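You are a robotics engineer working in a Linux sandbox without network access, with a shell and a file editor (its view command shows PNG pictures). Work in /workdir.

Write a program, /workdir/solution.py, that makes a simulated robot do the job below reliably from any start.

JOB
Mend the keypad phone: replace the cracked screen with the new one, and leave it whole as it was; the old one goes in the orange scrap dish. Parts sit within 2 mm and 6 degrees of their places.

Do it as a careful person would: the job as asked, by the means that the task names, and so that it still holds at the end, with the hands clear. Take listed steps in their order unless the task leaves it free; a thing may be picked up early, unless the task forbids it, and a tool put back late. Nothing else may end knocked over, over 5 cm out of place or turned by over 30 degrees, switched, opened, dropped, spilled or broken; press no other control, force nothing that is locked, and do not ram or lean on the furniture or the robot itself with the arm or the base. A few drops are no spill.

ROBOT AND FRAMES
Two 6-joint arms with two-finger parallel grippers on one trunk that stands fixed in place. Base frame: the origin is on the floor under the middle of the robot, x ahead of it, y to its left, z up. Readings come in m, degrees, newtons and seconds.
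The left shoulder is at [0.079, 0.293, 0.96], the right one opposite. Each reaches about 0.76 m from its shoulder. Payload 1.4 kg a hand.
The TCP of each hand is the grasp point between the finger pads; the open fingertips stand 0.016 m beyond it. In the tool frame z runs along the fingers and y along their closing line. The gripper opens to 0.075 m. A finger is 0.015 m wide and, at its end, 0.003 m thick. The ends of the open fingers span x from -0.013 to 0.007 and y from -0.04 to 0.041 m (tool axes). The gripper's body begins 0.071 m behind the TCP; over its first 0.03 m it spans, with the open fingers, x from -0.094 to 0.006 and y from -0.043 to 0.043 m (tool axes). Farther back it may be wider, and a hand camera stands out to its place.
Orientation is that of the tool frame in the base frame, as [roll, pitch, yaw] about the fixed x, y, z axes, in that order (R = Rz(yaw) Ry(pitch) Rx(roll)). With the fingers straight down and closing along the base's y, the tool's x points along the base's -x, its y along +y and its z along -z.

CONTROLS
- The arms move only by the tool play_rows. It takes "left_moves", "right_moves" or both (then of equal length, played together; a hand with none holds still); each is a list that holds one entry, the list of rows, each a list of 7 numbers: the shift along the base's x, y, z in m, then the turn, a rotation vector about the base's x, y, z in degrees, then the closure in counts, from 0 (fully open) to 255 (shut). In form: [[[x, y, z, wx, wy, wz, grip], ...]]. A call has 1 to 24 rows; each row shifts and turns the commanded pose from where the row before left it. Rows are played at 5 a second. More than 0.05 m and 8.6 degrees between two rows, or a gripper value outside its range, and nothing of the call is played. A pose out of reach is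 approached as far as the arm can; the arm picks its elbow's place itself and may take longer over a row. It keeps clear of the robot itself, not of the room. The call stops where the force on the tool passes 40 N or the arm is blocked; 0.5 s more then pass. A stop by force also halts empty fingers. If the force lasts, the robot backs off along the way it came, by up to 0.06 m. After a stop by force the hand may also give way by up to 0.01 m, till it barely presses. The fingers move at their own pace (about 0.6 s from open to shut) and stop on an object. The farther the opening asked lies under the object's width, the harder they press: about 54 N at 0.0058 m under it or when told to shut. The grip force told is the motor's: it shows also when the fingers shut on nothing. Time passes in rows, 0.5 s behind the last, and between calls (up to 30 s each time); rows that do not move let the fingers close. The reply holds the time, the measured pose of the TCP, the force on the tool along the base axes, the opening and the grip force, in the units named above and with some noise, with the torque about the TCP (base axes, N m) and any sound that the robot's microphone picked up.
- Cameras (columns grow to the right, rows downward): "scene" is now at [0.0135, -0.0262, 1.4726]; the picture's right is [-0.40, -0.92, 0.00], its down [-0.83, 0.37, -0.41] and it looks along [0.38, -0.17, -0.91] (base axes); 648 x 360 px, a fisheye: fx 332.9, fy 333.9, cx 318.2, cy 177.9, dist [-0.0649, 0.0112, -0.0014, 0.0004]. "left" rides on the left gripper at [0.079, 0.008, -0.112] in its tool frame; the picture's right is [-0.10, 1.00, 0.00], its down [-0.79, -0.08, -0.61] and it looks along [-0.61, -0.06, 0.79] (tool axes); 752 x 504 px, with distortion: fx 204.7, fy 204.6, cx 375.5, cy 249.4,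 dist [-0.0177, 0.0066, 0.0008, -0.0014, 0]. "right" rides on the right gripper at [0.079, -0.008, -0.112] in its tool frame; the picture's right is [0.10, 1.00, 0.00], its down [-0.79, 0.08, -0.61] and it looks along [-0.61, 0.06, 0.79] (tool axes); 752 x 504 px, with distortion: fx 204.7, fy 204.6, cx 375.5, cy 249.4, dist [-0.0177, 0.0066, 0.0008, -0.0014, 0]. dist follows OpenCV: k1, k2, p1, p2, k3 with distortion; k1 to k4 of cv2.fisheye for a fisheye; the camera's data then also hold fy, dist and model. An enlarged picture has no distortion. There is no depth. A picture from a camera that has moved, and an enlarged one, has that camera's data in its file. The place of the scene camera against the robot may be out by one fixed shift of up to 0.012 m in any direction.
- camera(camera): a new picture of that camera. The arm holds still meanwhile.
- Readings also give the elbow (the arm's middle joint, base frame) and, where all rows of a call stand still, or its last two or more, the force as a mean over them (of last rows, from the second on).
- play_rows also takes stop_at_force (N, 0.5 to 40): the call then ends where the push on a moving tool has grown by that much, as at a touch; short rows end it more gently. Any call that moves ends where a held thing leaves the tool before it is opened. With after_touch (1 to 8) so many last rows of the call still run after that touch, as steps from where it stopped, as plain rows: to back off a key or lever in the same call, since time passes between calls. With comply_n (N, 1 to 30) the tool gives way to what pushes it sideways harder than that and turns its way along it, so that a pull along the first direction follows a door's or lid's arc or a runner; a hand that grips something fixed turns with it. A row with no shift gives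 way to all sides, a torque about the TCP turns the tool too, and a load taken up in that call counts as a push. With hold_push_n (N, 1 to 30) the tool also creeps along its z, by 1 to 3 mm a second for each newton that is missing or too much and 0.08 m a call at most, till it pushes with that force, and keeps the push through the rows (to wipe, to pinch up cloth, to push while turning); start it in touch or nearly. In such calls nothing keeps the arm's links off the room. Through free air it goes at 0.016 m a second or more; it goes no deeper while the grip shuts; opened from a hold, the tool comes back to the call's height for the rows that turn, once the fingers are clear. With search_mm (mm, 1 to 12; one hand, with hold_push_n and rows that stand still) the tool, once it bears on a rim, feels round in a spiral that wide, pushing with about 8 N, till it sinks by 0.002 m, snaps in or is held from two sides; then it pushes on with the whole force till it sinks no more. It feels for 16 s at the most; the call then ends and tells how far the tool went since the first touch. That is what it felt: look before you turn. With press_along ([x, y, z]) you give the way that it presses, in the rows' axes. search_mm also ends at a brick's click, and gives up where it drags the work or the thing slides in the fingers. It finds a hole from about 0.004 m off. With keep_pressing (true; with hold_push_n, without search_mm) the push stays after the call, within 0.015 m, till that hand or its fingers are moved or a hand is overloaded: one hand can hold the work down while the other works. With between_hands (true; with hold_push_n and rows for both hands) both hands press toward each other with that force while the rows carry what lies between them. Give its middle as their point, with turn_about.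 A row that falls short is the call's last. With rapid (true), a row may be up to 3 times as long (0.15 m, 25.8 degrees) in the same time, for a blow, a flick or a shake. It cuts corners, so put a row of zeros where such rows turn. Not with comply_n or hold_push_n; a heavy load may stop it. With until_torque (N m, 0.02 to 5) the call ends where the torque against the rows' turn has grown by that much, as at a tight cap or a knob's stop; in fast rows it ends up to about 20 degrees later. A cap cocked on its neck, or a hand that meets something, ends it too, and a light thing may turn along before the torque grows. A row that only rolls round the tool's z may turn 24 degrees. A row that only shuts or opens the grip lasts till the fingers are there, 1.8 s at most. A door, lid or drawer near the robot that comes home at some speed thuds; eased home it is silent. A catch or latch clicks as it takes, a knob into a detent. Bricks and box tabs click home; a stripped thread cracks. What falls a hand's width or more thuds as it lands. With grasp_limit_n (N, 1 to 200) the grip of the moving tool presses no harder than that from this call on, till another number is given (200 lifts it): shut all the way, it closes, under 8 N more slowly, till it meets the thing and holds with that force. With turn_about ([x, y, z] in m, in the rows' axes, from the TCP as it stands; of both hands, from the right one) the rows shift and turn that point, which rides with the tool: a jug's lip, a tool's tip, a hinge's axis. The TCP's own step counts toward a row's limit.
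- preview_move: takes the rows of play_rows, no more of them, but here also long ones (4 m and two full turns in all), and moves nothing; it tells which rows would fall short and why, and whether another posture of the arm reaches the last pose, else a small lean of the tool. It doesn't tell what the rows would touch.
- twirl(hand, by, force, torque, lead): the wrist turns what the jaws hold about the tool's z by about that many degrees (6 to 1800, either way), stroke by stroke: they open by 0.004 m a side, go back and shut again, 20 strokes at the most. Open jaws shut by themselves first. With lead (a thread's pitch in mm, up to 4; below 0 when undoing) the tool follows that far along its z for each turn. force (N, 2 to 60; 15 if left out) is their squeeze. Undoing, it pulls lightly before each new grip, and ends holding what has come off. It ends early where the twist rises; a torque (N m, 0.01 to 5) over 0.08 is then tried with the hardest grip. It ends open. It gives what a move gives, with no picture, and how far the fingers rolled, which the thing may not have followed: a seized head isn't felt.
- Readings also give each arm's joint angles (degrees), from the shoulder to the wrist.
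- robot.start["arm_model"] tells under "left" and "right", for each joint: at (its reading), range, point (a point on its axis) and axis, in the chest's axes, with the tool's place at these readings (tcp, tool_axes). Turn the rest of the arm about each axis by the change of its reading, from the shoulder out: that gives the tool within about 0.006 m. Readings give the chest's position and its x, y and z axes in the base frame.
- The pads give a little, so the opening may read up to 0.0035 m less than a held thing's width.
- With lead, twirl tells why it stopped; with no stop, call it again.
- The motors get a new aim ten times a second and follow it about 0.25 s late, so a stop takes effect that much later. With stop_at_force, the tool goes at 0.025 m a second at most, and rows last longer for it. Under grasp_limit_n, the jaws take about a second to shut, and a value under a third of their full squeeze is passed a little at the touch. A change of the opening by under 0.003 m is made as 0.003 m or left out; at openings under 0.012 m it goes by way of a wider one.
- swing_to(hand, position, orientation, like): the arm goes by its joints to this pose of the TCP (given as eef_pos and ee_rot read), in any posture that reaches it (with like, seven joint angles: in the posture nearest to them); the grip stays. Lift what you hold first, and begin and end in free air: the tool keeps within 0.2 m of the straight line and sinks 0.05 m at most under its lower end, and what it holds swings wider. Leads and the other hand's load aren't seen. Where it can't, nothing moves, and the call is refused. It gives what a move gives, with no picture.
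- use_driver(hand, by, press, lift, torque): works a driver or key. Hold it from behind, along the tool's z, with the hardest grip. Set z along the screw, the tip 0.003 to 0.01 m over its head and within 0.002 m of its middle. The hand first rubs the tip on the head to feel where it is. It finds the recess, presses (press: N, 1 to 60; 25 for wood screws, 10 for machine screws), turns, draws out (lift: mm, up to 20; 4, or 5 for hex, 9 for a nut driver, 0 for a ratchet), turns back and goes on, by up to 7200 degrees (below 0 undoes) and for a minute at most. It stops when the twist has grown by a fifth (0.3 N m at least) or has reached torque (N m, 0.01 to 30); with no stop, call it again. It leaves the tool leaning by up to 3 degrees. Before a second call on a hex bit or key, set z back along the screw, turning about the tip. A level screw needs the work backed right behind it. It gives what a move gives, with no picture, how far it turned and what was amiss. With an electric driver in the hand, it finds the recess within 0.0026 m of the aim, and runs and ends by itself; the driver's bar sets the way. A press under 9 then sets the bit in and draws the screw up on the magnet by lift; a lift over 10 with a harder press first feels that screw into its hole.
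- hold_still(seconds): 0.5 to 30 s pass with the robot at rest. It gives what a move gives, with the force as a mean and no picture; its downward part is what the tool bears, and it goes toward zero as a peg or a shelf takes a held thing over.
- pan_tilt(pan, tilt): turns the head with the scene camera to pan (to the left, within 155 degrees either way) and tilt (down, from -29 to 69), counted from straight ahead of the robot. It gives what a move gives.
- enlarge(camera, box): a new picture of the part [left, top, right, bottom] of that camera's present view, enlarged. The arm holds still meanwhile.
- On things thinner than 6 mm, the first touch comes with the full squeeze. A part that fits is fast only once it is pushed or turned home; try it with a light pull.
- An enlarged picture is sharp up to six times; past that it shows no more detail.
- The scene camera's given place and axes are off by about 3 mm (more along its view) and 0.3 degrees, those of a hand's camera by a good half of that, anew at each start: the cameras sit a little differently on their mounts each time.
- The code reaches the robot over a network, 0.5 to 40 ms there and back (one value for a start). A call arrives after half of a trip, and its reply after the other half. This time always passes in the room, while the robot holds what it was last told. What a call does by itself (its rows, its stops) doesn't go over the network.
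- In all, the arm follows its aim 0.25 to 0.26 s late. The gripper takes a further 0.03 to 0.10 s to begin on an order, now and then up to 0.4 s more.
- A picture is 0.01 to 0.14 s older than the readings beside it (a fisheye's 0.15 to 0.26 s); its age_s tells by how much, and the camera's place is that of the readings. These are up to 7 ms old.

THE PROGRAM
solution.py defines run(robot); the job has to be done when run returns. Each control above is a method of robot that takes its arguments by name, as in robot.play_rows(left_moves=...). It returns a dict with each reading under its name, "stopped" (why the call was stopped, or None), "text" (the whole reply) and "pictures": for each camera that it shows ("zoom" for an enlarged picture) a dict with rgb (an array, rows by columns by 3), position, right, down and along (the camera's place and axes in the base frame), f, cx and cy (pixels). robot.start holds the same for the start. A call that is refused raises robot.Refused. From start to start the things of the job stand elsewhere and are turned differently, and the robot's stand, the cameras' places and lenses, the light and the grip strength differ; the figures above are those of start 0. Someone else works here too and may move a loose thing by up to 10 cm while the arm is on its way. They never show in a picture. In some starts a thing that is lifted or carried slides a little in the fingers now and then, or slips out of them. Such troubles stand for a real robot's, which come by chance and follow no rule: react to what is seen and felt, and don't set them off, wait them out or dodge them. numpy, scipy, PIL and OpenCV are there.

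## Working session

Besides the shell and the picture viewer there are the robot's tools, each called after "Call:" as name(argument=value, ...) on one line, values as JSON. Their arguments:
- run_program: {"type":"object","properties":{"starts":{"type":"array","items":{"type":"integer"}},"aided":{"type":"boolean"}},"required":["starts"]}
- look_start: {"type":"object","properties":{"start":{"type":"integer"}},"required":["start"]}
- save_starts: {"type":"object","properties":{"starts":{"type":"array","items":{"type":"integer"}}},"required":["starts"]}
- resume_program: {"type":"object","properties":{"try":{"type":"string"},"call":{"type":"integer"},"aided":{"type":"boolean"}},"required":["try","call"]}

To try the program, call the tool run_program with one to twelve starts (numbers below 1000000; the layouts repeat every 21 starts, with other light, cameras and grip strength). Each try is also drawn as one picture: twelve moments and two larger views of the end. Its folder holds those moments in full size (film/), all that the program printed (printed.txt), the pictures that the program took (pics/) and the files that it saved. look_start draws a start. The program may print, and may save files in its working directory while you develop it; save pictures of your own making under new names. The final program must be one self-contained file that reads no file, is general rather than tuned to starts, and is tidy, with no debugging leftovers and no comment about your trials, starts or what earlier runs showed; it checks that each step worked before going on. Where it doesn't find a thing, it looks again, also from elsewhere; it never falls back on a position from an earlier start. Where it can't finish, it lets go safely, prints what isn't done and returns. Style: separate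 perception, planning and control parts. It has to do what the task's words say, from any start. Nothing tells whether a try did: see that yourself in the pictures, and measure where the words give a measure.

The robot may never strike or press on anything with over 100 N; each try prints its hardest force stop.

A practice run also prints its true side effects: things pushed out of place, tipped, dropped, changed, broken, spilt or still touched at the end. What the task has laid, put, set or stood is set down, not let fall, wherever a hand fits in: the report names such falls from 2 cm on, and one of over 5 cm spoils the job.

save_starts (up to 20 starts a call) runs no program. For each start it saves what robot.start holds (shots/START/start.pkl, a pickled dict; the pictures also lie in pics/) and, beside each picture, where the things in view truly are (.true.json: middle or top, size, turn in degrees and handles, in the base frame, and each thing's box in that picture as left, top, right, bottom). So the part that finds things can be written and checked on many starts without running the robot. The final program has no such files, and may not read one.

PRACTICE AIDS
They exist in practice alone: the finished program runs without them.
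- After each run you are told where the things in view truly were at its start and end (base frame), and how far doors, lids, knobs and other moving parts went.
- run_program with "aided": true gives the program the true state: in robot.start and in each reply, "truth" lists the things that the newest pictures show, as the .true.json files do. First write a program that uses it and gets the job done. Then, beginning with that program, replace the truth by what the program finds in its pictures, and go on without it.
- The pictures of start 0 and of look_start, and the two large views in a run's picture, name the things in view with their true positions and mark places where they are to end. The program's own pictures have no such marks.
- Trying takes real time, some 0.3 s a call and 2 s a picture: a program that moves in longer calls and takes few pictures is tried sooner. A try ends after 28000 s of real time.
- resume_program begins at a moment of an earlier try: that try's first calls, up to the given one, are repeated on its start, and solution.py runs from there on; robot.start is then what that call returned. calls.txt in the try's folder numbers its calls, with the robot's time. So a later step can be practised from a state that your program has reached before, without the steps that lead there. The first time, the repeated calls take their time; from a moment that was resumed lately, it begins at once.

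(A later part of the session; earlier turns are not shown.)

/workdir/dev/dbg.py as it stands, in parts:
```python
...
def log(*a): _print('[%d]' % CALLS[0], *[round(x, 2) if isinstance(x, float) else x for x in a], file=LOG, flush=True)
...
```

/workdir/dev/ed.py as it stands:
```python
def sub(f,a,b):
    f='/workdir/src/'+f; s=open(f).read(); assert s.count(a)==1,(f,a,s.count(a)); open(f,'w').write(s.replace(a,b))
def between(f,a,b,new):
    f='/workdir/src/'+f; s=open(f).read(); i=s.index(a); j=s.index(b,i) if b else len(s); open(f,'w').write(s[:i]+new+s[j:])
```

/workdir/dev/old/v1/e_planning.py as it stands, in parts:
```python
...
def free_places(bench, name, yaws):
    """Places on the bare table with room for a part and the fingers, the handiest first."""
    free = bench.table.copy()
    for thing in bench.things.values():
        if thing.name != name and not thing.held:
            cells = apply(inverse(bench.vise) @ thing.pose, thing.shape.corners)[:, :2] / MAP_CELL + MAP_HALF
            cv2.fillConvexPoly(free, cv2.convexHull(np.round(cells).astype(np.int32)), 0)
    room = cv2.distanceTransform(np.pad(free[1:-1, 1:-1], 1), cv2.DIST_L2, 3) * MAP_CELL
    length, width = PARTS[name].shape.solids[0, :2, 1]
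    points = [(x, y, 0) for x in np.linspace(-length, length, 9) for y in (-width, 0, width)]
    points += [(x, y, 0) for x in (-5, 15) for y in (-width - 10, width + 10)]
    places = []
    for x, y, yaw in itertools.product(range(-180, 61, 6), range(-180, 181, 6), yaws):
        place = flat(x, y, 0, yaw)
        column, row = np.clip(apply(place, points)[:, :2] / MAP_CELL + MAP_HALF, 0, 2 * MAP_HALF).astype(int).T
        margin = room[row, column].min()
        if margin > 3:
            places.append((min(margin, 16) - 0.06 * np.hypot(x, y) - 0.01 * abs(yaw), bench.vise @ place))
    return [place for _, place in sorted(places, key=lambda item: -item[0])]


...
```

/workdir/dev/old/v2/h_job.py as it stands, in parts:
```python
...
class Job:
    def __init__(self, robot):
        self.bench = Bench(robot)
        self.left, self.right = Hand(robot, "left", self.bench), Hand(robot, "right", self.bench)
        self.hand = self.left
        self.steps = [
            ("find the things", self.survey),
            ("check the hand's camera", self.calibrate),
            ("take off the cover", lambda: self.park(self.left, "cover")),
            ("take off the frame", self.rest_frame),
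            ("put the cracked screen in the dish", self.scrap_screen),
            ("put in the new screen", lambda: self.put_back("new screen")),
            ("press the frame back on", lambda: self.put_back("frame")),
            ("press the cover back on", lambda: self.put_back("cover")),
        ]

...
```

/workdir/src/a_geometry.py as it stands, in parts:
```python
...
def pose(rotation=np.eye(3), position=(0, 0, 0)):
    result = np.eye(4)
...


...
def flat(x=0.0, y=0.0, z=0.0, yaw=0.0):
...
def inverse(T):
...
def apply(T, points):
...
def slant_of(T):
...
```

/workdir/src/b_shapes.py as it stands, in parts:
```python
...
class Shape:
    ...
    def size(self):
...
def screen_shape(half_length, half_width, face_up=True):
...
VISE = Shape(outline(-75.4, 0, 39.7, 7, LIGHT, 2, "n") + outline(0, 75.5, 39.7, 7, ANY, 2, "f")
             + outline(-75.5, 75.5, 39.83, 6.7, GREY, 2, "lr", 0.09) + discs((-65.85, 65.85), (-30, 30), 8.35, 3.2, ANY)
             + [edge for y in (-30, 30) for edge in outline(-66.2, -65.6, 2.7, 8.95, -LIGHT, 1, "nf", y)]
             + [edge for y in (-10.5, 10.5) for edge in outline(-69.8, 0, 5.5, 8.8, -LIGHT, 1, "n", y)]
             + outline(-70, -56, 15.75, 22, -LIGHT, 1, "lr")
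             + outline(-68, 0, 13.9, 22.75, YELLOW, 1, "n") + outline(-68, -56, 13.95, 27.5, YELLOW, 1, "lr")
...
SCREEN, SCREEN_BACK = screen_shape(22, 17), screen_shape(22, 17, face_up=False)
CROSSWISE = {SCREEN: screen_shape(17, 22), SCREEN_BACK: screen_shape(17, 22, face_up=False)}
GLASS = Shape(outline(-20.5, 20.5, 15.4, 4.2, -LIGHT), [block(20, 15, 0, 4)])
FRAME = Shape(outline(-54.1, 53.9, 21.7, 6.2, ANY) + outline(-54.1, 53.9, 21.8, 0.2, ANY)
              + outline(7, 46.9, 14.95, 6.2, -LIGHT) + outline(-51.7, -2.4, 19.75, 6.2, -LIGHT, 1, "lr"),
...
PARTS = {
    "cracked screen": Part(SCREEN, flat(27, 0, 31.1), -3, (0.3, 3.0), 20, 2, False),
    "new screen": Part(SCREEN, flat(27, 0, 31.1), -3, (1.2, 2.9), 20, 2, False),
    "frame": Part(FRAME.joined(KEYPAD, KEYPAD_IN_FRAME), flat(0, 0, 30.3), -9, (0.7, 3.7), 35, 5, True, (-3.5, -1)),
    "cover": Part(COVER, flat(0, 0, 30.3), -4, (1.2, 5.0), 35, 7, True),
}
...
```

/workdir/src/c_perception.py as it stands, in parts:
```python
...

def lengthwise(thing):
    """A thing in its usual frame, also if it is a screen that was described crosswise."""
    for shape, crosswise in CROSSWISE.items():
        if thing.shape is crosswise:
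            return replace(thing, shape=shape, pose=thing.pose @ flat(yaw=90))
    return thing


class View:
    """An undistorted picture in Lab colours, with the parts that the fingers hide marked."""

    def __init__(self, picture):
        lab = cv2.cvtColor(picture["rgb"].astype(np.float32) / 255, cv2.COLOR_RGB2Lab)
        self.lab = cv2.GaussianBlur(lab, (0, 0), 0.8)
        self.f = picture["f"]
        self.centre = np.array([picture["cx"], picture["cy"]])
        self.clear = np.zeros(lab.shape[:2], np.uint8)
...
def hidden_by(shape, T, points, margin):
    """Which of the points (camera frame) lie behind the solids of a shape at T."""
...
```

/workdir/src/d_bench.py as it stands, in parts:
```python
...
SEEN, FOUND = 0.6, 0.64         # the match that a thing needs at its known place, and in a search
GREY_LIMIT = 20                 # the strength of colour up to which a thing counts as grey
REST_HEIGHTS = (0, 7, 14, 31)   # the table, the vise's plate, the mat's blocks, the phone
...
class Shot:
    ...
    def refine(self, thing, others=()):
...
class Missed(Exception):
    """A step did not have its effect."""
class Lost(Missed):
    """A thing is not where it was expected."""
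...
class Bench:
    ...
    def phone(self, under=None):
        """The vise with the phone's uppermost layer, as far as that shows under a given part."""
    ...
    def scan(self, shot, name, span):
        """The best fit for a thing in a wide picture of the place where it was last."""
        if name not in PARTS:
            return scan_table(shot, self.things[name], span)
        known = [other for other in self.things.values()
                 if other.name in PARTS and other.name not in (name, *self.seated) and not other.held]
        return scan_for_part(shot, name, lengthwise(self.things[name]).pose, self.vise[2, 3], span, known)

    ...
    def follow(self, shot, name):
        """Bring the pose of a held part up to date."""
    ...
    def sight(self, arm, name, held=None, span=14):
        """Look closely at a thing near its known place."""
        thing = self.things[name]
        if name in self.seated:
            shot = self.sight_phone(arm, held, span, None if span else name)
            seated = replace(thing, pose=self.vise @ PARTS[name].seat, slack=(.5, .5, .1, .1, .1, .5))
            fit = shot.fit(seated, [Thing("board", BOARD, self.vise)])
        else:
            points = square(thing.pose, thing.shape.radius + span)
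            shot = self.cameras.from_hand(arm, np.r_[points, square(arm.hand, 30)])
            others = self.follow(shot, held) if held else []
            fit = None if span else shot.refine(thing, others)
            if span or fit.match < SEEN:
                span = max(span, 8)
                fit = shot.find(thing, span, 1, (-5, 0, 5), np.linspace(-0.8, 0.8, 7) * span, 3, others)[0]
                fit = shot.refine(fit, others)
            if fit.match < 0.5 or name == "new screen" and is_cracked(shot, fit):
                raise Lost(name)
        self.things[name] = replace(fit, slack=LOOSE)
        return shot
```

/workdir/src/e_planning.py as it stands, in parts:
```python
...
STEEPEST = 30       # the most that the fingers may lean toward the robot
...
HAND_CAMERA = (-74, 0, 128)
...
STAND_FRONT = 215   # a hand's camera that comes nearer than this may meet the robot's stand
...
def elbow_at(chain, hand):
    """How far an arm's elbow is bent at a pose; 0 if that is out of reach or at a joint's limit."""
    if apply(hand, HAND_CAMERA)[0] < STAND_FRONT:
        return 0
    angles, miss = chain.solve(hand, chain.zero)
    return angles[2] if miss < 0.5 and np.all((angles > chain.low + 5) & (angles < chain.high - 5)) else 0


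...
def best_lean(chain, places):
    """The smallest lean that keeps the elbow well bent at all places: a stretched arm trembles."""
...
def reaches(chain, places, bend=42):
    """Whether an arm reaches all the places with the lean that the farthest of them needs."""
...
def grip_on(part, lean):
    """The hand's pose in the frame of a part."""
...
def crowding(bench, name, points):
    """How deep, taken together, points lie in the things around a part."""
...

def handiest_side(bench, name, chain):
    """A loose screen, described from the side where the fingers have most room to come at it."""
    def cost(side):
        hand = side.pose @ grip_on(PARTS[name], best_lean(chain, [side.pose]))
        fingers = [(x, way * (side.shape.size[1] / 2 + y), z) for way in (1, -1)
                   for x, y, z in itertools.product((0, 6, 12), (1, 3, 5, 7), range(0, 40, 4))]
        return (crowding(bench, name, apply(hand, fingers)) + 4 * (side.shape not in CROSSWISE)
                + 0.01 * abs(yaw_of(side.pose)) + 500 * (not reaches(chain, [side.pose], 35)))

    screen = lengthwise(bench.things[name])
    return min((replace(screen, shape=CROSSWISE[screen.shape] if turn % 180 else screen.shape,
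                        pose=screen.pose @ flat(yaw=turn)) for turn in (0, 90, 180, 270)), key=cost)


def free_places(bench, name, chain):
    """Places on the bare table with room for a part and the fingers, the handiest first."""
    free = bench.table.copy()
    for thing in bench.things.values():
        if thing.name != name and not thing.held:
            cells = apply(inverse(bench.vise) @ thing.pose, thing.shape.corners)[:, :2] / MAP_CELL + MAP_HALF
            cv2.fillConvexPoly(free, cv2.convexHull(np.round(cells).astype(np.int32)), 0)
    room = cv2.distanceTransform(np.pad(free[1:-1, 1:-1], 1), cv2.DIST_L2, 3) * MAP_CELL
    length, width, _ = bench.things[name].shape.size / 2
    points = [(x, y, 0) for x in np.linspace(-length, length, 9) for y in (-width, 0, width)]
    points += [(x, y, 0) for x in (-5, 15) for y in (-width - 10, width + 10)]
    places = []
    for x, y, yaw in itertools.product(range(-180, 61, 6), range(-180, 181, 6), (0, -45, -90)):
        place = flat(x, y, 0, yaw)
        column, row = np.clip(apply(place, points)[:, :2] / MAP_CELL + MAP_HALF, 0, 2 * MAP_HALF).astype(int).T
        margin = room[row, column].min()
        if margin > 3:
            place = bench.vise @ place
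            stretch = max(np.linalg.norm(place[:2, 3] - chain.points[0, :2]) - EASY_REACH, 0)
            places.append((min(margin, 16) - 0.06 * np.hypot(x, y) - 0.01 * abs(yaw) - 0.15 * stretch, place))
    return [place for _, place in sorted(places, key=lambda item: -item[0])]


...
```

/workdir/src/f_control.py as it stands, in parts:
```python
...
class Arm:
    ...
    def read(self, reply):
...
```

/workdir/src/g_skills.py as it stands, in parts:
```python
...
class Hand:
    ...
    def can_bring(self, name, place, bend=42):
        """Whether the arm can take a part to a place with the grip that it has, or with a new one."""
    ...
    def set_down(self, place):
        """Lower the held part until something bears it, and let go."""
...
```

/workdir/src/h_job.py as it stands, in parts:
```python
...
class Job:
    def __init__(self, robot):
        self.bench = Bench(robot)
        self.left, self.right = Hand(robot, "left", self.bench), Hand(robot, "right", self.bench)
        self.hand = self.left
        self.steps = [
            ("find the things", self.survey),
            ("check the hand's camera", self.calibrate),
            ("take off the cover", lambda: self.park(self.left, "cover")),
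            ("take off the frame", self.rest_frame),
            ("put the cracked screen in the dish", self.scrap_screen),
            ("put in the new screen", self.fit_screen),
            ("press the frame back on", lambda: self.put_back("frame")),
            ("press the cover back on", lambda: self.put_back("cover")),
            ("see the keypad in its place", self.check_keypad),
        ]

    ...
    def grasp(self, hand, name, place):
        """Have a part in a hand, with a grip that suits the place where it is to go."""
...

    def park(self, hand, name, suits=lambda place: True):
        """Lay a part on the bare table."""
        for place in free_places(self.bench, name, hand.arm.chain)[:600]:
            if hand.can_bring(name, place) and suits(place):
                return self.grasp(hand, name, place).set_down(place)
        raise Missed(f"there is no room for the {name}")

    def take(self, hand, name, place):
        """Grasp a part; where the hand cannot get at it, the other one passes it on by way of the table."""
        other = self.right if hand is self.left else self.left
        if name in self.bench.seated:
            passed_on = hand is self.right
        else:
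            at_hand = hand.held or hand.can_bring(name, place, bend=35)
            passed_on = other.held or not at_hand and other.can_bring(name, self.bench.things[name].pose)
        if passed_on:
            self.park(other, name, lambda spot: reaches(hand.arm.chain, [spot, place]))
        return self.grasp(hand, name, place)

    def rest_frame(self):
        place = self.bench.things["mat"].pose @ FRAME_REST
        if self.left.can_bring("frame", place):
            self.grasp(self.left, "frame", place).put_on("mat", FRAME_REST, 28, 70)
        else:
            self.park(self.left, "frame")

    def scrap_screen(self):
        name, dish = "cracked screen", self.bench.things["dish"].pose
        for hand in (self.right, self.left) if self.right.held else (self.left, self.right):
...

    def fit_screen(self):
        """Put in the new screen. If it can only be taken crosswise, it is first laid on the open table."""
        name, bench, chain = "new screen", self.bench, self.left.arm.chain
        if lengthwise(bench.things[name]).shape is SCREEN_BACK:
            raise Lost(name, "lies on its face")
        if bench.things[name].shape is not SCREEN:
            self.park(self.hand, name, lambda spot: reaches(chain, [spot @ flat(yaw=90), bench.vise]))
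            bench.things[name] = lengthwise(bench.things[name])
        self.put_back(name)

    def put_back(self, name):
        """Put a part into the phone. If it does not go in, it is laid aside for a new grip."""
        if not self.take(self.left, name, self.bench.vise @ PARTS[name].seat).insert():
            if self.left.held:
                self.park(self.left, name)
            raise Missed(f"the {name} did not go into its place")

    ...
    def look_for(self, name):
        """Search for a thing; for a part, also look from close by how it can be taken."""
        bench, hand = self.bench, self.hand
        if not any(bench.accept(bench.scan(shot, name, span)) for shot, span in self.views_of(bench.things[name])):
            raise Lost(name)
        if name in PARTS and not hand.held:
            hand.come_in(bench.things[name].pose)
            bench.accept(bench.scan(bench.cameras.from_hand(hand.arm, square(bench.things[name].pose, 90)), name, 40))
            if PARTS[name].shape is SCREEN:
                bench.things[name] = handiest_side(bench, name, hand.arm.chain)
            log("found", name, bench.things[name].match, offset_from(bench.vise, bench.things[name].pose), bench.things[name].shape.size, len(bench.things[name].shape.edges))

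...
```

View /tmp/m.png

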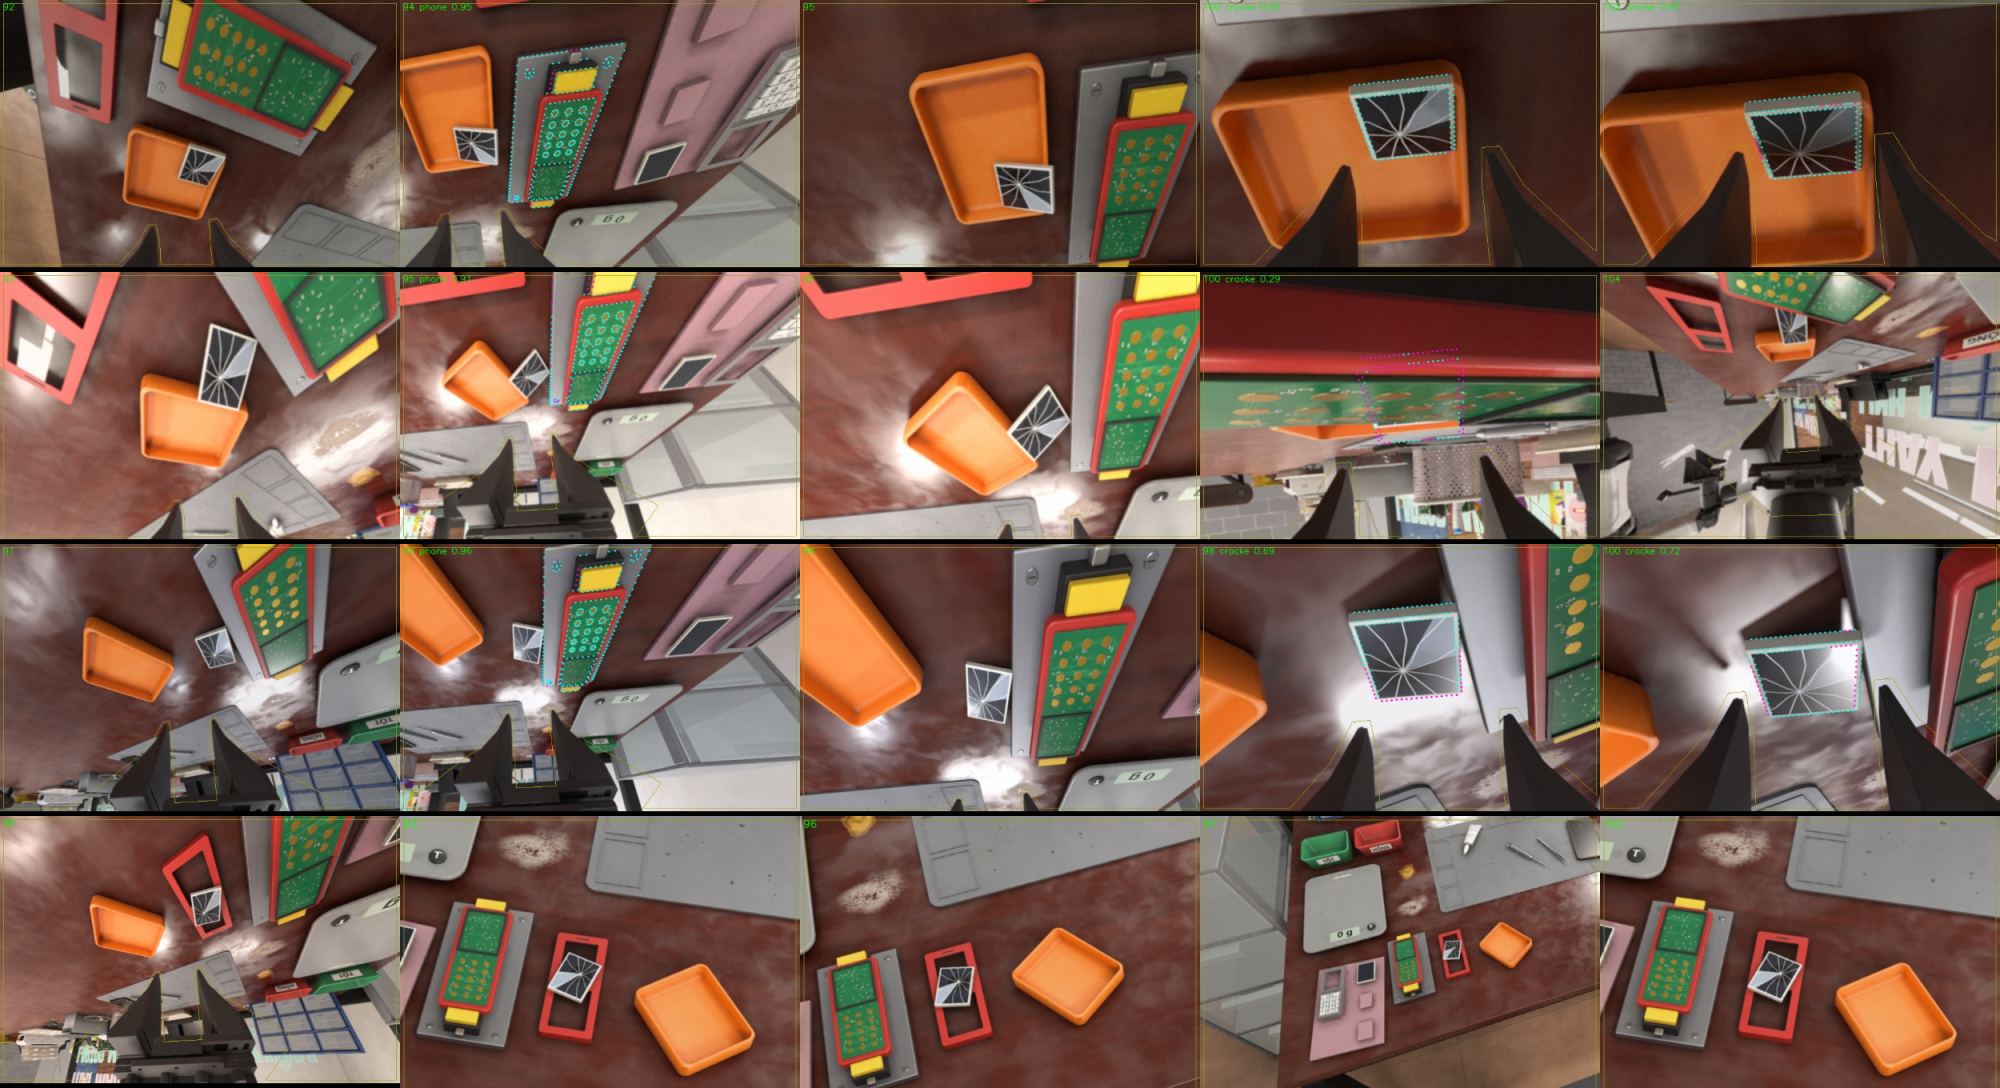

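```bash
cd /workdir; python3 - <<'EOF'
exec(open('/workdir/dev/ed.py').read())
sub('b_shapes.py','''CROSSWISE = {SCREEN: screen_shape(17, 22), SCREEN_BACK: screen_shape(17, 22, face_up=False)}
''','''CROSSWISE = {SCREEN: screen_shape(17, 22), SCREEN_BACK: screen_shape(17, 22, face_up=False)}
CROSSWISE.update({crosswise: shape for shape, crosswise in CROSSWISE.items()})
''')
between('c_perception.py','''

def lengthwise''','class View:','''    turn: int = 0           # by how much the shape and the pose are turned against the thing's own frame

    def turned(self, turn):
        """The same screen, described from another of its sides."""
        shape = CROSSWISE[self.shape] if (turn - self.turn) % 180 else self.shape
        return replace(self, shape=shape, pose=self.pose @ flat(yaw=turn - self.turn), turn=turn)


''')
sub('d_bench.py','lengthwise(self.things[name]).pose','self.things[name].turned(0).pose')
sub('d_bench.py','GREY_LIMIT = 20','GREY_LIMIT = 24')
sub('d_bench.py','''            others = self.follow(shot, held) if held else []
            fit = None if span else shot.refine(thing, others)''','''            others = self.follow(shot, held) if held else []
            if thing.pose[2, 3] < self.vise[2, 3] + 20:
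                others.append(self.phone())
            fit = None if span else shot.refine(thing, others)''')
sub('e_planning.py','''    """How far an arm's elbow is bent at a pose; 0 if that is out of reach or at a joint's limit."""
    if apply(hand, HAND_CAMERA)[0] < STAND_FRONT:''','''    """How far an arm's elbow is bent at a pose; 0 if that is unsafe, out of reach or at a joint's limit."""
    if apply(hand, HAND_CAMERA)[0] < STAND_FRONT or slant_of(hand) > STEEPEST + 10:''')
between('e_planning.py','def handiest_side','def free_places','''def handiest_side(bench, name, chains):
    """A loose screen, described from the side where a hand has most room and the best view of it."""
    def cost(side, chain):
        hand = side.pose @ grip_on(PARTS[name], best_lean(chain, [side.pose]))
        fingers = [(x, way * (side.shape.size[1] / 2 + y), z) for way in (1, -1)
                   for x, y, z in itertools.product((0, 6, 12), (1, 3, 5, 7), range(-1, 40, 4))]
        eye = inverse(hand @ flat(*HAND_CAMERA))
        hidden = hidden_by(VISE, eye @ bench.vise, apply(eye @ side.pose, side.shape.corners[1::2]), 0).sum()
        return (crowding(bench, name, apply(hand, fingers)) + 6 * hidden ** 2 + 3 * bool(side.turn)
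                + 500 * (not reaches(chain, [side.pose], 25)))

    sides = [bench.things[name].turned(turn) for turn in (0, 90, -90, 180)]
    log("sides", [[round(cost(side, chain)) for chain in chains] for side in sides])
    return min(sides, key=lambda side: min(cost(side, chain) for chain in chains))


''')
sub('e_planning.py','''range(-180, 181, 6), (0, -45, -90)):''','''range(-180, 181, 6), yaws):''')
sub('e_planning.py','''    places = []
''','''    places, yaws = [], np.array([0, -45, -90]) * np.sign(chain.points[0, 1])
''')
sub('h_job.py','handiest_side(bench, name, hand.arm.chain)','handiest_side(bench, name, [self.left.arm.chain, self.right.arm.chain])')
between('h_job.py','    def park(','    def rest_frame','''    def park(self, hand, name, suits=lambda place: True):
        """Lay a part on the bare table."""
        for place in free_places(self.bench, name, hand.arm.chain)[:600]:
            if reaches(hand.arm.chain, [place]) and suits(place) and hand.can_bring(name, place, bend=25):
                return self.grasp(hand, name, place).set_down(place)
        raise Missed(f"no place within reach has room for the {name}")

    def helper_for(self, hand, name, place):
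        """The hand that has to lay a part on the open table before a hand can take it to a place, if any."""
        thing, other = self.bench.things[name], self.right if hand is self.left else self.left
        if name in self.bench.seated:
            return self.left if hand is self.right else None
        if other.held:
            return other
        if not hand.held and not hand.can_bring(name, place, bend=35) and other.can_bring(name, thing.pose, bend=25):
            return other
        return hand if thing.turn else None

    def take(self, hand, name, place):
        """Grasp a part, by way of the open table where it cannot be taken as it lies."""
        things, helper = self.bench.things, self.helper_for(hand, name, place)
        if helper:
            back = flat(yaw=-things[name].turn)
            self.park(helper, name, lambda spot: reaches(hand.arm.chain, [spot @ back, place]))
            things[name] = things[name].turned(0)
        return self.grasp(hand, name, place)

''')
between('h_job.py','    def fit_screen','    def put_back','')
sub('h_job.py','self.fit_screen),','lambda: self.put_back("new screen")),')
sub('h_job.py','''        if not self.take(self.left, name,''','''        if self.bench.things[name].turned(0).shape is SCREEN_BACK:
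            raise Lost(name, "lies on its face")
        if not self.take(self.left, name,''')
EOF
sed -n 8,30p src/c_perception.py; printf '\nSEED=0; ALL=True; NAMES=["cracked screen","new screen"]\n' > /tmp/p.py; dev/build.sh dev/draw.py dev/dbg.py /tmp/p.py dev/drop.py; python3 -c "import solution"
```

```text
@dataclass(eq=False)
class Thing:
    """A shape at a pose: in the base frame or, while it is held, in the hand's frame."""
    name: str
    shape: Shape
    pose: np.ndarray
    slack: tuple = LOOSE    # how far the pose may be off, along and about its own axes
    held: bool = False
    match: float = 0.0      # the share of its visible edges that the last picture confirmed
    turn: int = 0           # by how much the shape and the pose are turned against the thing's own frame

    def turned(self, turn):
        """The same screen, described from another of its sides."""
        shape = CROSSWISE[self.shape] if (turn - self.turn) % 180 else self.shape
        return replace(self, shape=shape, pose=self.pose @ flat(yaw=turn - self.turn), turn=turn)


class View:
    """An undistorted picture in Lab colours, with the parts that the fingers hide marked."""

    def __init__(self, picture):
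        lab = cv2.cvtColor(picture["rgb"].astype(np.float32) / 255, cv2.COLOR_RGB2Lab)
```

Call:
run_program(starts=[4,5,7,8,11,12,13,14,15,16,17,18])

```text
start 4: the program ran to its end; ended at 309 s after 169 calls; force stops 0; side effects: none; picture: runs/063_start4/film.png
truly, at the start (base frame, m): new screen middle [0.55, 0.28, 0.766], turned -89.0 degrees; keypad middle [0.488, 0.15, 0.786], turned -90.0 degrees; front cover middle [0.515, 0.15, 0.784], turned -90.0 degrees; cracked screen middle [0.542, 0.15, 0.783], turned -90.0 degrees; orange scrap dish top [0.544, 0.027, 0.754], turned -61.0 degrees; screen rest middle [0.491, 0.313, 0.757], turned -89.0 degrees; scrap dish middle [0.544, 0.027, 0.76], turned -61.0 degrees; kitchen scale tare button middle [0.634, 0.215, 0.769], slid to -0.0 (shut 0.0, open 0.002)
truly, at the end (base frame, m): new screen middle [0.547, 0.243, 0.757], turned -89.0 degrees; keypad middle [0.492, 0.345, 0.769], turned -89.0 degrees; screen frame middle [0.519, 0.345, 0.766], turned -89.0 degrees; front cover middle [0.434, 0.032, 0.754], turned 180.0 degrees; cracked screen middle [0.543, 0.028, 0.756], turned -136.0 degrees; orange scrap dish top [0.544, 0.027, 0.754], turned -61.0 degrees; screen rest middle [0.491, 0.313, 0.757], turned -89.0 degrees
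truly, parts that move: kitchen scale tare button slides from 0 (shut) to 2 (open) mm: -0 at the start, -0 to -0 on the way, -0 at the end; tweezer leg turns from 0 (shut) to 3 (open) degrees: -0 at the start, -0 to -0 on the way, -0 at the end
[85] DROP cracked screen 0.7
[85] Trouble: dropped.
[133] DROP new screen 0.35
[133] Trouble: dropped.
[140] Trouble: the new screen lies on its face.
[149] Trouble: the new screen lies on its face.
[154] Trouble: the new screen lies on its face.
[163] Trouble: the new screen lies on its face.
[168] Trouble: the new screen lies on its face.
[169] Not done: put in the new screen; press the frame back on; press the cover back on; see the keypad in its place.

start 5: the program ran to its end; ended at 661 s after 333 calls; force stops 0; side effects: none; picture: runs/063_start5/film.png
truly, at the start (base frame, m): new screen middle [0.521, 0.183, 0.766], turned -91.0 degrees; keypad middle [0.488, 0.05, 0.786], turned -90.0 degrees; front cover middle [0.515, 0.05, 0.784], turned -90.0 degrees; cracked screen middle [0.542, 0.05, 0.783], turned -90.0 degrees; orange scrap dish top [0.466, -0.103, 0.754], turned -69.0 degrees; screen rest middle [0.464, 0.218, 0.757], turned -91.0 degrees; scrap dish middle [0.466, -0.103, 0.76], turned -69.0 degrees; kitchen scale tare button middle [0.634, 0.115, 0.769], slid to -0.0 (shut 0.0, open 0.002); kitchen scale middle [0.72, 0.17, 0.759], turned -90.0 degrees
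truly, at the end (base frame, m): new screen middle [0.609, 0.044, 0.756], turned -90.0 degrees; keypad middle [0.465, 0.249, 0.769], turned -91.0 degrees; screen frame middle [0.492, 0.248, 0.766], turned -91.0 degrees; front cover middle [0.396, 0.059, 0.754], turned -180.0 degrees; cracked screen middle [0.467, -0.105, 0.756], turned -144.0 degrees; orange scrap dish top [0.467, -0.103, 0.754], turned -69.0 degrees; screen rest middle [0.464, 0.218, 0.757], turned -91.0 degrees; scrap dish middle [0.467, -0.103, 0.76], turned -69.0 degrees
truly, parts that move: kitchen scale tare button slides from 0 (shut) to 2 (open) mm: -0 at the start, -0 to -0 on the way, -0 at the end; tweezer leg turns from 0 (shut) to 3 (open) degrees: -0 at the start, -0 to -0 on the way, -0 at the end
[88] DROP cracked screen 0.39
[88] Trouble: dropped.
[141] DROP new screen 0.7
[141] Trouble: dropped.
[200] Trouble: the jaws got no good grip on the new screen.
[240] Trouble: the new screen is not where it was expected.
[243] Trouble: the new screen is not where it was expected.
[246] Trouble: the new screen is not where it was expected.
[260] Trouble: the new screen is not where it was expected.
[260] Trouble: no place within reach has room for the new screen.
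[261] Trouble: no place within reach has room for the new screen.
[262] Trouble: no place within reach has room for the new screen.
[263] Trouble: no place within reach has room for the new screen.
[264] Trouble: no place within reach has room for the new screen.
[265] Trouble: no place within reach has room for the new screen.
[284] Trouble: the new screen is not where it was expected.
[296] Trouble: the new screen is not where it was expected.
[305] Trouble: the new screen is not where it was expected.
[314] Trouble: the new screen is not where it was expected.
[323] Trouble: the new screen is not where it was expected.
[332] Trouble: the new screen is not where it was expected.
[333] Not done: put in the new screen; press the frame back on; press the cover back on; see the keypad in its place.

start 7: the program ran to its end; ended at 329 s after 211 calls; force stops 0; side effects: none; picture: runs/063_start7/film.png
truly, at the start (base frame, m): new screen middle [0.576, 0.24, 0.766], turned -103.0 degrees; keypad middle [0.538, 0.15, 0.786], turned -90.0 degrees; front cover middle [0.565, 0.15, 0.784], turned -90.0 degrees; cracked screen middle [0.592, 0.15, 0.783], turned -90.0 degrees; orange scrap dish top [0.467, 0.035, 0.754], turned -87.0 degrees; scrap dish middle [0.467, 0.035, 0.76], turned -87.0 degrees; screen rest middle [0.527, 0.286, 0.757], turned -103.0 degrees; kitchen scale tare button middle [0.684, 0.215, 0.769], slid to -0.0 (shut 0.0, open 0.002)
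truly, at the end (base frame, m): new screen middle [0.574, 0.187, 0.76], turned -98.0 degrees; keypad middle [0.535, 0.317, 0.769], turned -103.0 degrees; screen frame middle [0.561, 0.311, 0.766], turned -103.0 degrees; front cover middle [0.437, 0.15, 0.754], turned 180.0 degrees; cracked screen middle [0.467, 0.037, 0.756], turned 79.0 degrees; orange scrap dish top [0.467, 0.035, 0.754], turned -87.0 degrees; screen rest middle [0.527, 0.286, 0.757], turned -103.0 degrees
truly, parts that move: kitchen scale tare button slides from 0 (shut) to 2 (open) mm: -0 at the start, -0 to -0 on the way, -0 at the end; tweezer leg turns from 0 (shut) to 3 (open) degrees: -0 at the start, -0 to -0 on the way, -0 at the end
[86] DROP cracked screen 0.35
[86] Trouble: dropped.
[162] DROP new screen 0.33
[162] Trouble: dropped.
[174] Trouble: the new screen is not where it was expected.
[183] Trouble: the new screen is not where it was expected.
[192] Trouble: the new screen is not where it was expected.
[201] Trouble: the new screen is not where it was expected.
[210] Trouble: the new screen is not where it was expected.
[211] Not done: put in the new screen; press the frame back on; press the cover back on; see the keypad in its place.

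start 8: the program ran to its end; ended at 207 s after 137 calls; force stops 0; side effects: none; picture: runs/063_start8/film.png
truly, at the start (base frame, m): new screen middle [0.439, 0.196, 0.766], turned -100.0 degrees; keypad middle [0.388, 0.1, 0.786], turned -90.0 degrees; front cover middle [0.415, 0.1, 0.784], turned -90.0 degrees; cracked screen middle [0.442, 0.1, 0.783], turned -90.0 degrees; orange scrap dish top [0.34, -0.001, 0.754], turned -105.0 degrees; scrap dish middle [0.34, -0.001, 0.76], turned -105.0 degrees; screen rest middle [0.387, 0.239, 0.757], turned -100.0 degrees; kitchen scale tare button middle [0.534, 0.165, 0.769], slid to -0.0 (shut 0.0, open 0.002); kitchen scale middle [0.62, 0.22, 0.759], turned -90.0 degrees
truly, at the end (base frame, m): new screen middle [0.439, 0.196, 0.766], turned -100.0 degrees; keypad middle [0.394, 0.266, 0.769], turned -99.0 degrees; screen frame middle [0.42, 0.261, 0.766], turned -99.0 degrees; front cover middle [0.45, -0.02, 0.754], turned 178.0 degrees; cracked screen middle [0.404, 0.029, 0.762], turned 32.0 degrees; orange scrap dish top [0.34, -0.001, 0.754], turned -105.0 degrees; screen rest middle [0.387, 0.239, 0.757], turned -100.0 degrees; kitchen scale tare button middle [0.534, 0.165, 0.769], slid to -0.0 (shut 0.0, open 0.002); scrap dish middle [0.34, -0.001, 0.76], turned -105.0 degrees
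truly, parts that move: kitchen scale tare button slides from 0 (shut) to 2 (open) mm: -0 at the start, -0 to -0 on the way, -0 at the end; tweezer leg turns from 0 (shut) to 3 (open) degrees: -0 at the start, -0 to -0 on the way, -0 at the end
[88] DROP cracked screen 0.4
[88] Trouble: dropped.
[100] Trouble: the cracked screen is not where it was expected.
[109] Trouble: the cracked screen is not where it was expected.
[118] Trouble: the cracked screen is not where it was expected.
[127] Trouble: the cracked screen is not where it was expected.
[136] Trouble: the cracked screen is not where it was expected.
[137] Not done: put the cracked screen in the dish; put in the new screen; press the frame back on; press the cover back on; see the keypad in its place.

start 11: the program ran to its end; ended at 425 s after 267 calls; force stops 0; side effects: none; picture: runs/063_start11/film.png
truly, at the start (base frame, m): new screen middle [0.537, 0.162, 0.766], turned -79.0 degrees; keypad middle [0.488, 0.05, 0.786], turned -90.0 degrees; front cover middle [0.515, 0.05, 0.784], turned -90.0 degrees; cracked screen middle [0.542, 0.05, 0.783], turned -90.0 degrees; orange scrap dish top [0.494, -0.161, 0.754], turned -83.0 degrees; scrap dish middle [0.494, -0.161, 0.76], turned -83.0 degrees; screen rest middle [0.474, 0.183, 0.757], turned -79.0 degrees; kitchen scale tare button middle [0.634, 0.115, 0.769], slid to -0.0 (shut 0.0, open 0.002)
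truly, at the end (base frame, m): new screen middle [0.542, 0.05, 0.783], turned -90.0 degrees; keypad middle [0.488, 0.05, 0.786], turned -90.0 degrees; screen frame middle [0.515, 0.05, 0.783], turned -90.0 degrees; front cover middle [0.515, 0.05, 0.784], turned -90.0 degrees; cracked screen middle [0.495, -0.162, 0.756], turned -68.0 degrees; orange scrap dish top [0.494, -0.161, 0.754], turned -83.0 degrees; scrap dish middle [0.494, -0.161, 0.76], turned -83.0 degrees; screen rest middle [0.474, 0.183, 0.757], turned -79.0 degrees
truly, parts that move: kitchen scale tare button slides from 0 (shut) to 2 (open) mm: -0 at the start, -0 to -0 on the way, -0 at the end
[92] DROP cracked screen 0.89
[92] Trouble: dropped.
[149] DROP new screen 0.28
[149] Trouble: dropped.
[267] The phone is mended.

start 12: the program ran to its end; ended at 436 s after 294 calls; force stops 0; side effects: none; picture: runs/063_start12/film.png
truly, at the start (base frame, m): new screen middle [0.427, 0.209, 0.766], turned -99.0 degrees; keypad middle [0.388, 0.1, 0.786], turned -90.0 degrees; front cover middle [0.415, 0.1, 0.784], turned -90.0 degrees; cracked screen middle [0.442, 0.1, 0.783], turned -90.0 degrees; orange scrap dish top [0.34, -0.03, 0.754], turned -91.0 degrees; scrap dish middle [0.34, -0.03, 0.76], turned -91.0 degrees; screen rest middle [0.375, 0.252, 0.757], turned -99.0 degrees; kitchen scale tare button middle [0.534, 0.165, 0.769], slid to -0.0 (shut 0.0, open 0.002); kitchen scale middle [0.62, 0.22, 0.759], turned -90.0 degrees
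truly, at the end (base frame, m): new screen middle [0.442, 0.1, 0.783], turned -90.0 degrees; keypad middle [0.388, 0.1, 0.786], turned -90.0 degrees; screen frame middle [0.415, 0.1, 0.783], turned -90.0 degrees; front cover middle [0.415, 0.1, 0.784], turned -90.0 degrees; cracked screen middle [0.34, -0.029, 0.756], turned -106.0 degrees; orange scrap dish top [0.34, -0.03, 0.754], turned -91.0 degrees; screen rest middle [0.375, 0.252, 0.757], turned -99.0 degrees; scrap dish middle [0.34, -0.03, 0.76], turned -91.0 degrees; kitchen scale tare button middle [0.534, 0.165, 0.769], slid to -0.0 (shut 0.0, open 0.002)
truly, parts that move: kitchen scale tare button slides from 0 (shut) to 2 (open) mm: -0 at the start, -0 to -0 on the way, -0 at the end; tweezer leg turns from 0 (shut) to 3 (open) degrees: -0 at the start, -0 to -0 on the way, -0 at the end
[87] DROP cracked screen 0.4
[87] Trouble: dropped.
[144] Trouble: stopped in row 4 (left hand): the held thing left the tool; the commanded pose is now the measured one.
[173] DROP new screen 0.41
[173] Trouble: dropped.
[294] The phone is mended.

start 13: the program ran to its end; ended at 425 s after 278 calls; force stops 0; side effects: none; picture: runs/063_start13/film.png
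truly, at the start (base frame, m): new screen middle [0.535, 0.181, 0.766], turned -91.0 degrees; keypad middle [0.488, 0.1, 0.786], turned -90.0 degrees; front cover middle [0.515, 0.1, 0.784], turned -90.0 degrees; cracked screen middle [0.542, 0.1, 0.783], turned -90.0 degrees; orange scrap dish top [0.517, -0.034, 0.754], turned -76.0 degrees; screen rest middle [0.477, 0.216, 0.757], turned -91.0 degrees; scrap dish middle [0.517, -0.034, 0.76], turned -76.0 degrees; kitchen scale tare button middle [0.634, 0.165, 0.769], slid to -0.0 (shut 0.0, open 0.002)
truly, at the end (base frame, m): new screen middle [0.542, 0.1, 0.783], turned -90.0 degrees; keypad middle [0.488, 0.1, 0.786], turned -90.0 degrees; screen frame middle [0.515, 0.1, 0.783], turned -90.0 degrees; front cover middle [0.515, 0.1, 0.784], turned -90.0 degrees; cracked screen middle [0.518, -0.034, 0.756], turned -151.0 degrees; orange scrap dish top [0.518, -0.034, 0.754], turned -76.0 degrees; screen rest middle [0.477, 0.216, 0.757], turned -91.0 degrees
truly, parts that move: kitchen scale tare button slides from 0 (shut) to 2 (open) mm: -0 at the start, -0 to -0 on the way, -0 at the end; tweezer leg turns from 0 (shut) to 3 (open) degrees: -0 at the start, -0 to -0 on the way, -0 at the end
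[88] DROP cracked screen 0.34
[88] Trouble: dropped.
[145] DROP new screen 0.19
[145] Trouble: dropped.
[278] The phone is mended.

start 14: the program ran to its end; ended at 501 s after 338 calls; force stops 0; side effects: none; picture: runs/063_start14/film.png
truly, at the start (base frame, m): new screen middle [0.507, 0.153, 0.766], turned -88.0 degrees; keypad middle [0.438, 0.05, 0.786], turned -90.0 degrees; front cover middle [0.465, 0.05, 0.784], turned -90.0 degrees; cracked screen middle [0.492, 0.05, 0.783], turned -90.0 degrees; orange scrap dish top [0.402, -0.087, 0.754], turned -97.0 degrees; scrap dish middle [0.402, -0.087, 0.76], turned -97.0 degrees; screen rest middle [0.448, 0.185, 0.757], turned -88.0 degrees; kitchen scale tare button middle [0.584, 0.115, 0.769], slid to -0.0 (shut 0.0, open 0.002); kitchen scale middle [0.67, 0.17, 0.759], turned -90.0 degrees
truly, at the end (base frame, m): new screen middle [0.492, 0.05, 0.783], turned -90.0 degrees; keypad middle [0.438, 0.05, 0.786], turned -90.0 degrees; screen frame middle [0.465, 0.05, 0.783], turned -90.0 degrees; front cover middle [0.465, 0.05, 0.784], turned -90.0 degrees; cracked screen middle [0.405, -0.089, 0.756], turned -113.0 degrees; orange scrap dish top [0.402, -0.088, 0.754], turned -97.0 degrees; screen rest middle [0.447, 0.192, 0.757], turned -86.0 degrees; scrap dish middle [0.402, -0.088, 0.76], turned -97.0 degrees
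truly, parts that move: kitchen scale tare button slides from 0 (shut) to 2 (open) mm: -0 at the start, -0 to -0 on the way, -0 at the end; tweezer leg turns from 0 (shut) to 3 (open) degrees: -0 at the start, -0 to -0 on the way, -0 at the end
[88] DROP cracked screen 0.52
[88] Trouble: dropped.
[159] DROP new screen 0.54
[159] Trouble: dropped.
[215] Trouble: the jaws got no good grip on the new screen.
[338] The phone is mended.

start 15: the program ran to its end; ended at 399 s after 259 calls; force stops 0; side effects: none; picture: runs/063_start15/film.png
truly, at the start (base frame, m): new screen middle [0.493, 0.119, 0.766], turned -95.0 degrees; keypad middle [0.438, 0.0, 0.786], turned -90.0 degrees; front cover middle [0.465, 0.0, 0.784], turned -90.0 degrees; cracked screen middle [0.492, 0.0, 0.783], turned -90.0 degrees; orange scrap dish top [0.458, -0.178, 0.754], turned -81.0 degrees; scrap dish middle [0.458, -0.178, 0.76], turned -81.0 degrees; screen rest middle [0.438, 0.158, 0.757], turned -95.0 degrees; kitchen scale tare button middle [0.584, 0.065, 0.769], slid to -0.0 (shut 0.0, open 0.002)
truly, at the end (base frame, m): new screen middle [0.492, 0.0, 0.783], turned -90.0 degrees; keypad middle [0.438, 0.0, 0.786], turned -90.0 degrees; screen frame middle [0.465, 0.0, 0.783], turned -90.0 degrees; front cover middle [0.465, 0.0, 0.784], turned -90.0 degrees; cracked screen middle [0.459, -0.178, 0.756], turned -66.0 degrees; orange scrap dish top [0.458, -0.178, 0.754], turned -81.0 degrees; scrap dish middle [0.458, -0.178, 0.76], turned -81.0 degrees; screen rest middle [0.438, 0.158, 0.757], turned -95.0 degrees
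truly, parts that move: kitchen scale tare button slides from 0 (shut) to 2 (open) mm: -0 at the start, -0 to -0 on the way, -0 at the end
[94] DROP cracked screen 0.69
[94] Trouble: dropped.
[153] DROP new screen 0.35
[153] Trouble: dropped.
[259] The phone is mended.

start 16: the program ran to its end; ended at 372 s after 201 calls; force stops 0; side effects: none; picture: runs/063_start16/film.png
truly, at the start (base frame, m): new screen middle [0.544, 0.16, 0.766], turned -95.0 degrees; keypad middle [0.488, 0.05, 0.786], turned -90.0 degrees; front cover middle [0.515, 0.05, 0.784], turned -90.0 degrees; cracked screen middle [0.542, 0.05, 0.783], turned -90.0 degrees; orange scrap dish top [0.46, -0.089, 0.754], turned -55.0 degrees; scrap dish middle [0.46, -0.089, 0.76], turned -55.0 degrees; screen rest middle [0.489, 0.199, 0.757], turned -95.0 degrees; kitchen scale tare button middle [0.634, 0.115, 0.769], slid to -0.0 (shut 0.0, open 0.002); kitchen scale middle [0.72, 0.17, 0.759], turned -90.0 degrees
truly, at the end (base frame, m): new screen middle [0.548, 0.102, 0.757], turned 105.0 degrees; keypad middle [0.494, 0.229, 0.769], turned -95.0 degrees; screen frame middle [0.52, 0.227, 0.766], turned -95.0 degrees; front cover middle [0.389, 0.059, 0.754], turned -180.0 degrees; cracked screen middle [0.461, -0.091, 0.756], turned -130.0 degrees; orange scrap dish top [0.46, -0.09, 0.754], turned -55.0 degrees; screen rest middle [0.489, 0.199, 0.757], turned -95.0 degrees; scrap dish middle [0.46, -0.09, 0.76], turned -55.0 degrees
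truly, parts that move: kitchen scale tare button slides from 0 (shut) to 2 (open) mm: -0 at the start, -0 to -0 on the way, -0 at the end; tweezer leg turns from 0 (shut) to 3 (open) degrees: -0 at the start, -0 to -0 on the way, -0 at the end
[92] DROP cracked screen 0.59
[92] Trouble: dropped.
[173] DROP new screen 0.42
[173] Trouble: dropped.
[180] Trouble: the new screen lies on its face.
[185] Trouble: the new screen lies on its face.
[190] Trouble: the new screen lies on its face.
[195] Trouble: the new screen lies on its face.
[200] Trouble: the new screen lies on its face.
[201] Not done: put in the new screen; press the frame back on; press the cover back on; see the keypad in its place.

start 17: the program ran to its end; ended at 721 s after 429 calls; force stops 0; side effects: none; picture: runs/063_start17/film.png
truly, at the start (base frame, m): new screen middle [0.488, 0.124, 0.766], turned -84.0 degrees; keypad middle [0.438, 0.0, 0.786], turned -90.0 degrees; front cover middle [0.465, 0.0, 0.784], turned -90.0 degrees; cracked screen middle [0.492, 0.0, 0.783], turned -90.0 degrees; orange scrap dish top [0.449, -0.219, 0.754], turned -72.0 degrees; screen rest middle [0.427, 0.152, 0.757], turned -84.0 degrees; scrap dish middle [0.449, -0.219, 0.76], turned -72.0 degrees; kitchen scale tare button middle [0.584, 0.065, 0.769], slid to -0.0 (shut 0.0, open 0.002); kitchen scale middle [0.67, 0.12, 0.759], turned -90.0 degrees
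truly, at the end (base frame, m): new screen middle [0.497, 0.106, 0.758], turned -82.0 degrees; keypad middle [0.422, 0.19, 0.769], turned -82.0 degrees; screen frame middle [0.449, 0.194, 0.766], turned -82.0 degrees; front cover middle [0.4, -0.097, 0.754], turned -90.0 degrees; cracked screen middle [0.448, -0.22, 0.756], turned -72.0 degrees; orange scrap dish top [0.449, -0.219, 0.754], turned -72.0 degrees; scrap dish middle [0.449, -0.219, 0.76], turned -72.0 degrees; screen rest middle [0.427, 0.158, 0.757], turned -82.0 degrees
truly, parts that move: kitchen scale tare button slides from 0 (shut) to 2 (open) mm: -0 at the start, -0 to -0 on the way, -0 at the end; tweezer leg turns from 0 (shut) to 3 (open) degrees: -0 at the start, -0 to -0 on the way, -0 at the end
[83] DROP cracked screen 0.21
[83] Trouble: dropped.
[132] Trouble: the jaws got no good grip on the cracked screen.
[174] Trouble: the jaws got no good grip on the cracked screen.
[211] Trouble: the jaws got no good grip on the cracked screen.
[251] Trouble: the jaws got no good grip on the cracked screen.
[300] DROP new screen 0.25
[300] Trouble: dropped.
[312] Trouble: the new screen is not where it was expected.
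[321] Trouble: the new screen is not where it was expected.
[330] Trouble: the new screen is not where it was expected.
[372] Trouble: the new screen is not where it was expected.
[427] Trouble: the jaws got no good grip on the new screen.
[429] Not done: put in the new screen; press the frame back on; press the cover back on; see the keypad in its place.

start 18: the program ran to its end; ended at 552 s after 349 calls; force stops 0; side effects: none; picture: runs/063_start18/film.png
truly, at the start (base frame, m): new screen middle [0.55, 0.228, 0.766], turned -83.0 degrees; keypad middle [0.488, 0.1, 0.786], turned -90.0 degrees; front cover middle [0.515, 0.1, 0.784], turned -90.0 degrees; cracked screen middle [0.542, 0.1, 0.783], turned -90.0 degrees; orange scrap dish top [0.56, -0.055, 0.754], turned -85.0 degrees; screen rest middle [0.488, 0.254, 0.757], turned -83.0 degrees; scrap dish middle [0.56, -0.055, 0.76], turned -85.0 degrees; kitchen scale tare button middle [0.634, 0.165, 0.769], slid to -0.0 (shut 0.0, open 0.002); kitchen scale middle [0.72, 0.22, 0.759], turned -90.0 degrees
truly, at the end (base frame, m): new screen middle [0.542, 0.1, 0.783], turned -90.0 degrees; keypad middle [0.488, 0.1, 0.786], turned -90.0 degrees; screen frame middle [0.515, 0.1, 0.783], turned -90.0 degrees; front cover middle [0.515, 0.1, 0.784], turned -90.0 degrees; cracked screen middle [0.558, -0.058, 0.756], turned -69.0 degrees; orange scrap dish top [0.56, -0.055, 0.754], turned -85.0 degrees; screen rest middle [0.488, 0.254, 0.757], turned -83.0 degrees
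truly, parts that move: kitchen scale tare button slides from 0 (shut) to 2 (open) mm: -0 at the start, -0 to -0 on the way, -0 at the end; tweezer leg turns from 0 (shut) to 3 (open) degrees: -0 at the start, -0 to -0 on the way, -0 at the end
[109] DROP cracked screen 0.67
[109] Trouble: dropped.
[176] DROP new screen 0.59
[176] Trouble: dropped.
[237] Trouble: stopped in row 1 (left hand): the held thing left the tool; the commanded pose is now the measured one.
[349] The phone is mended.
```

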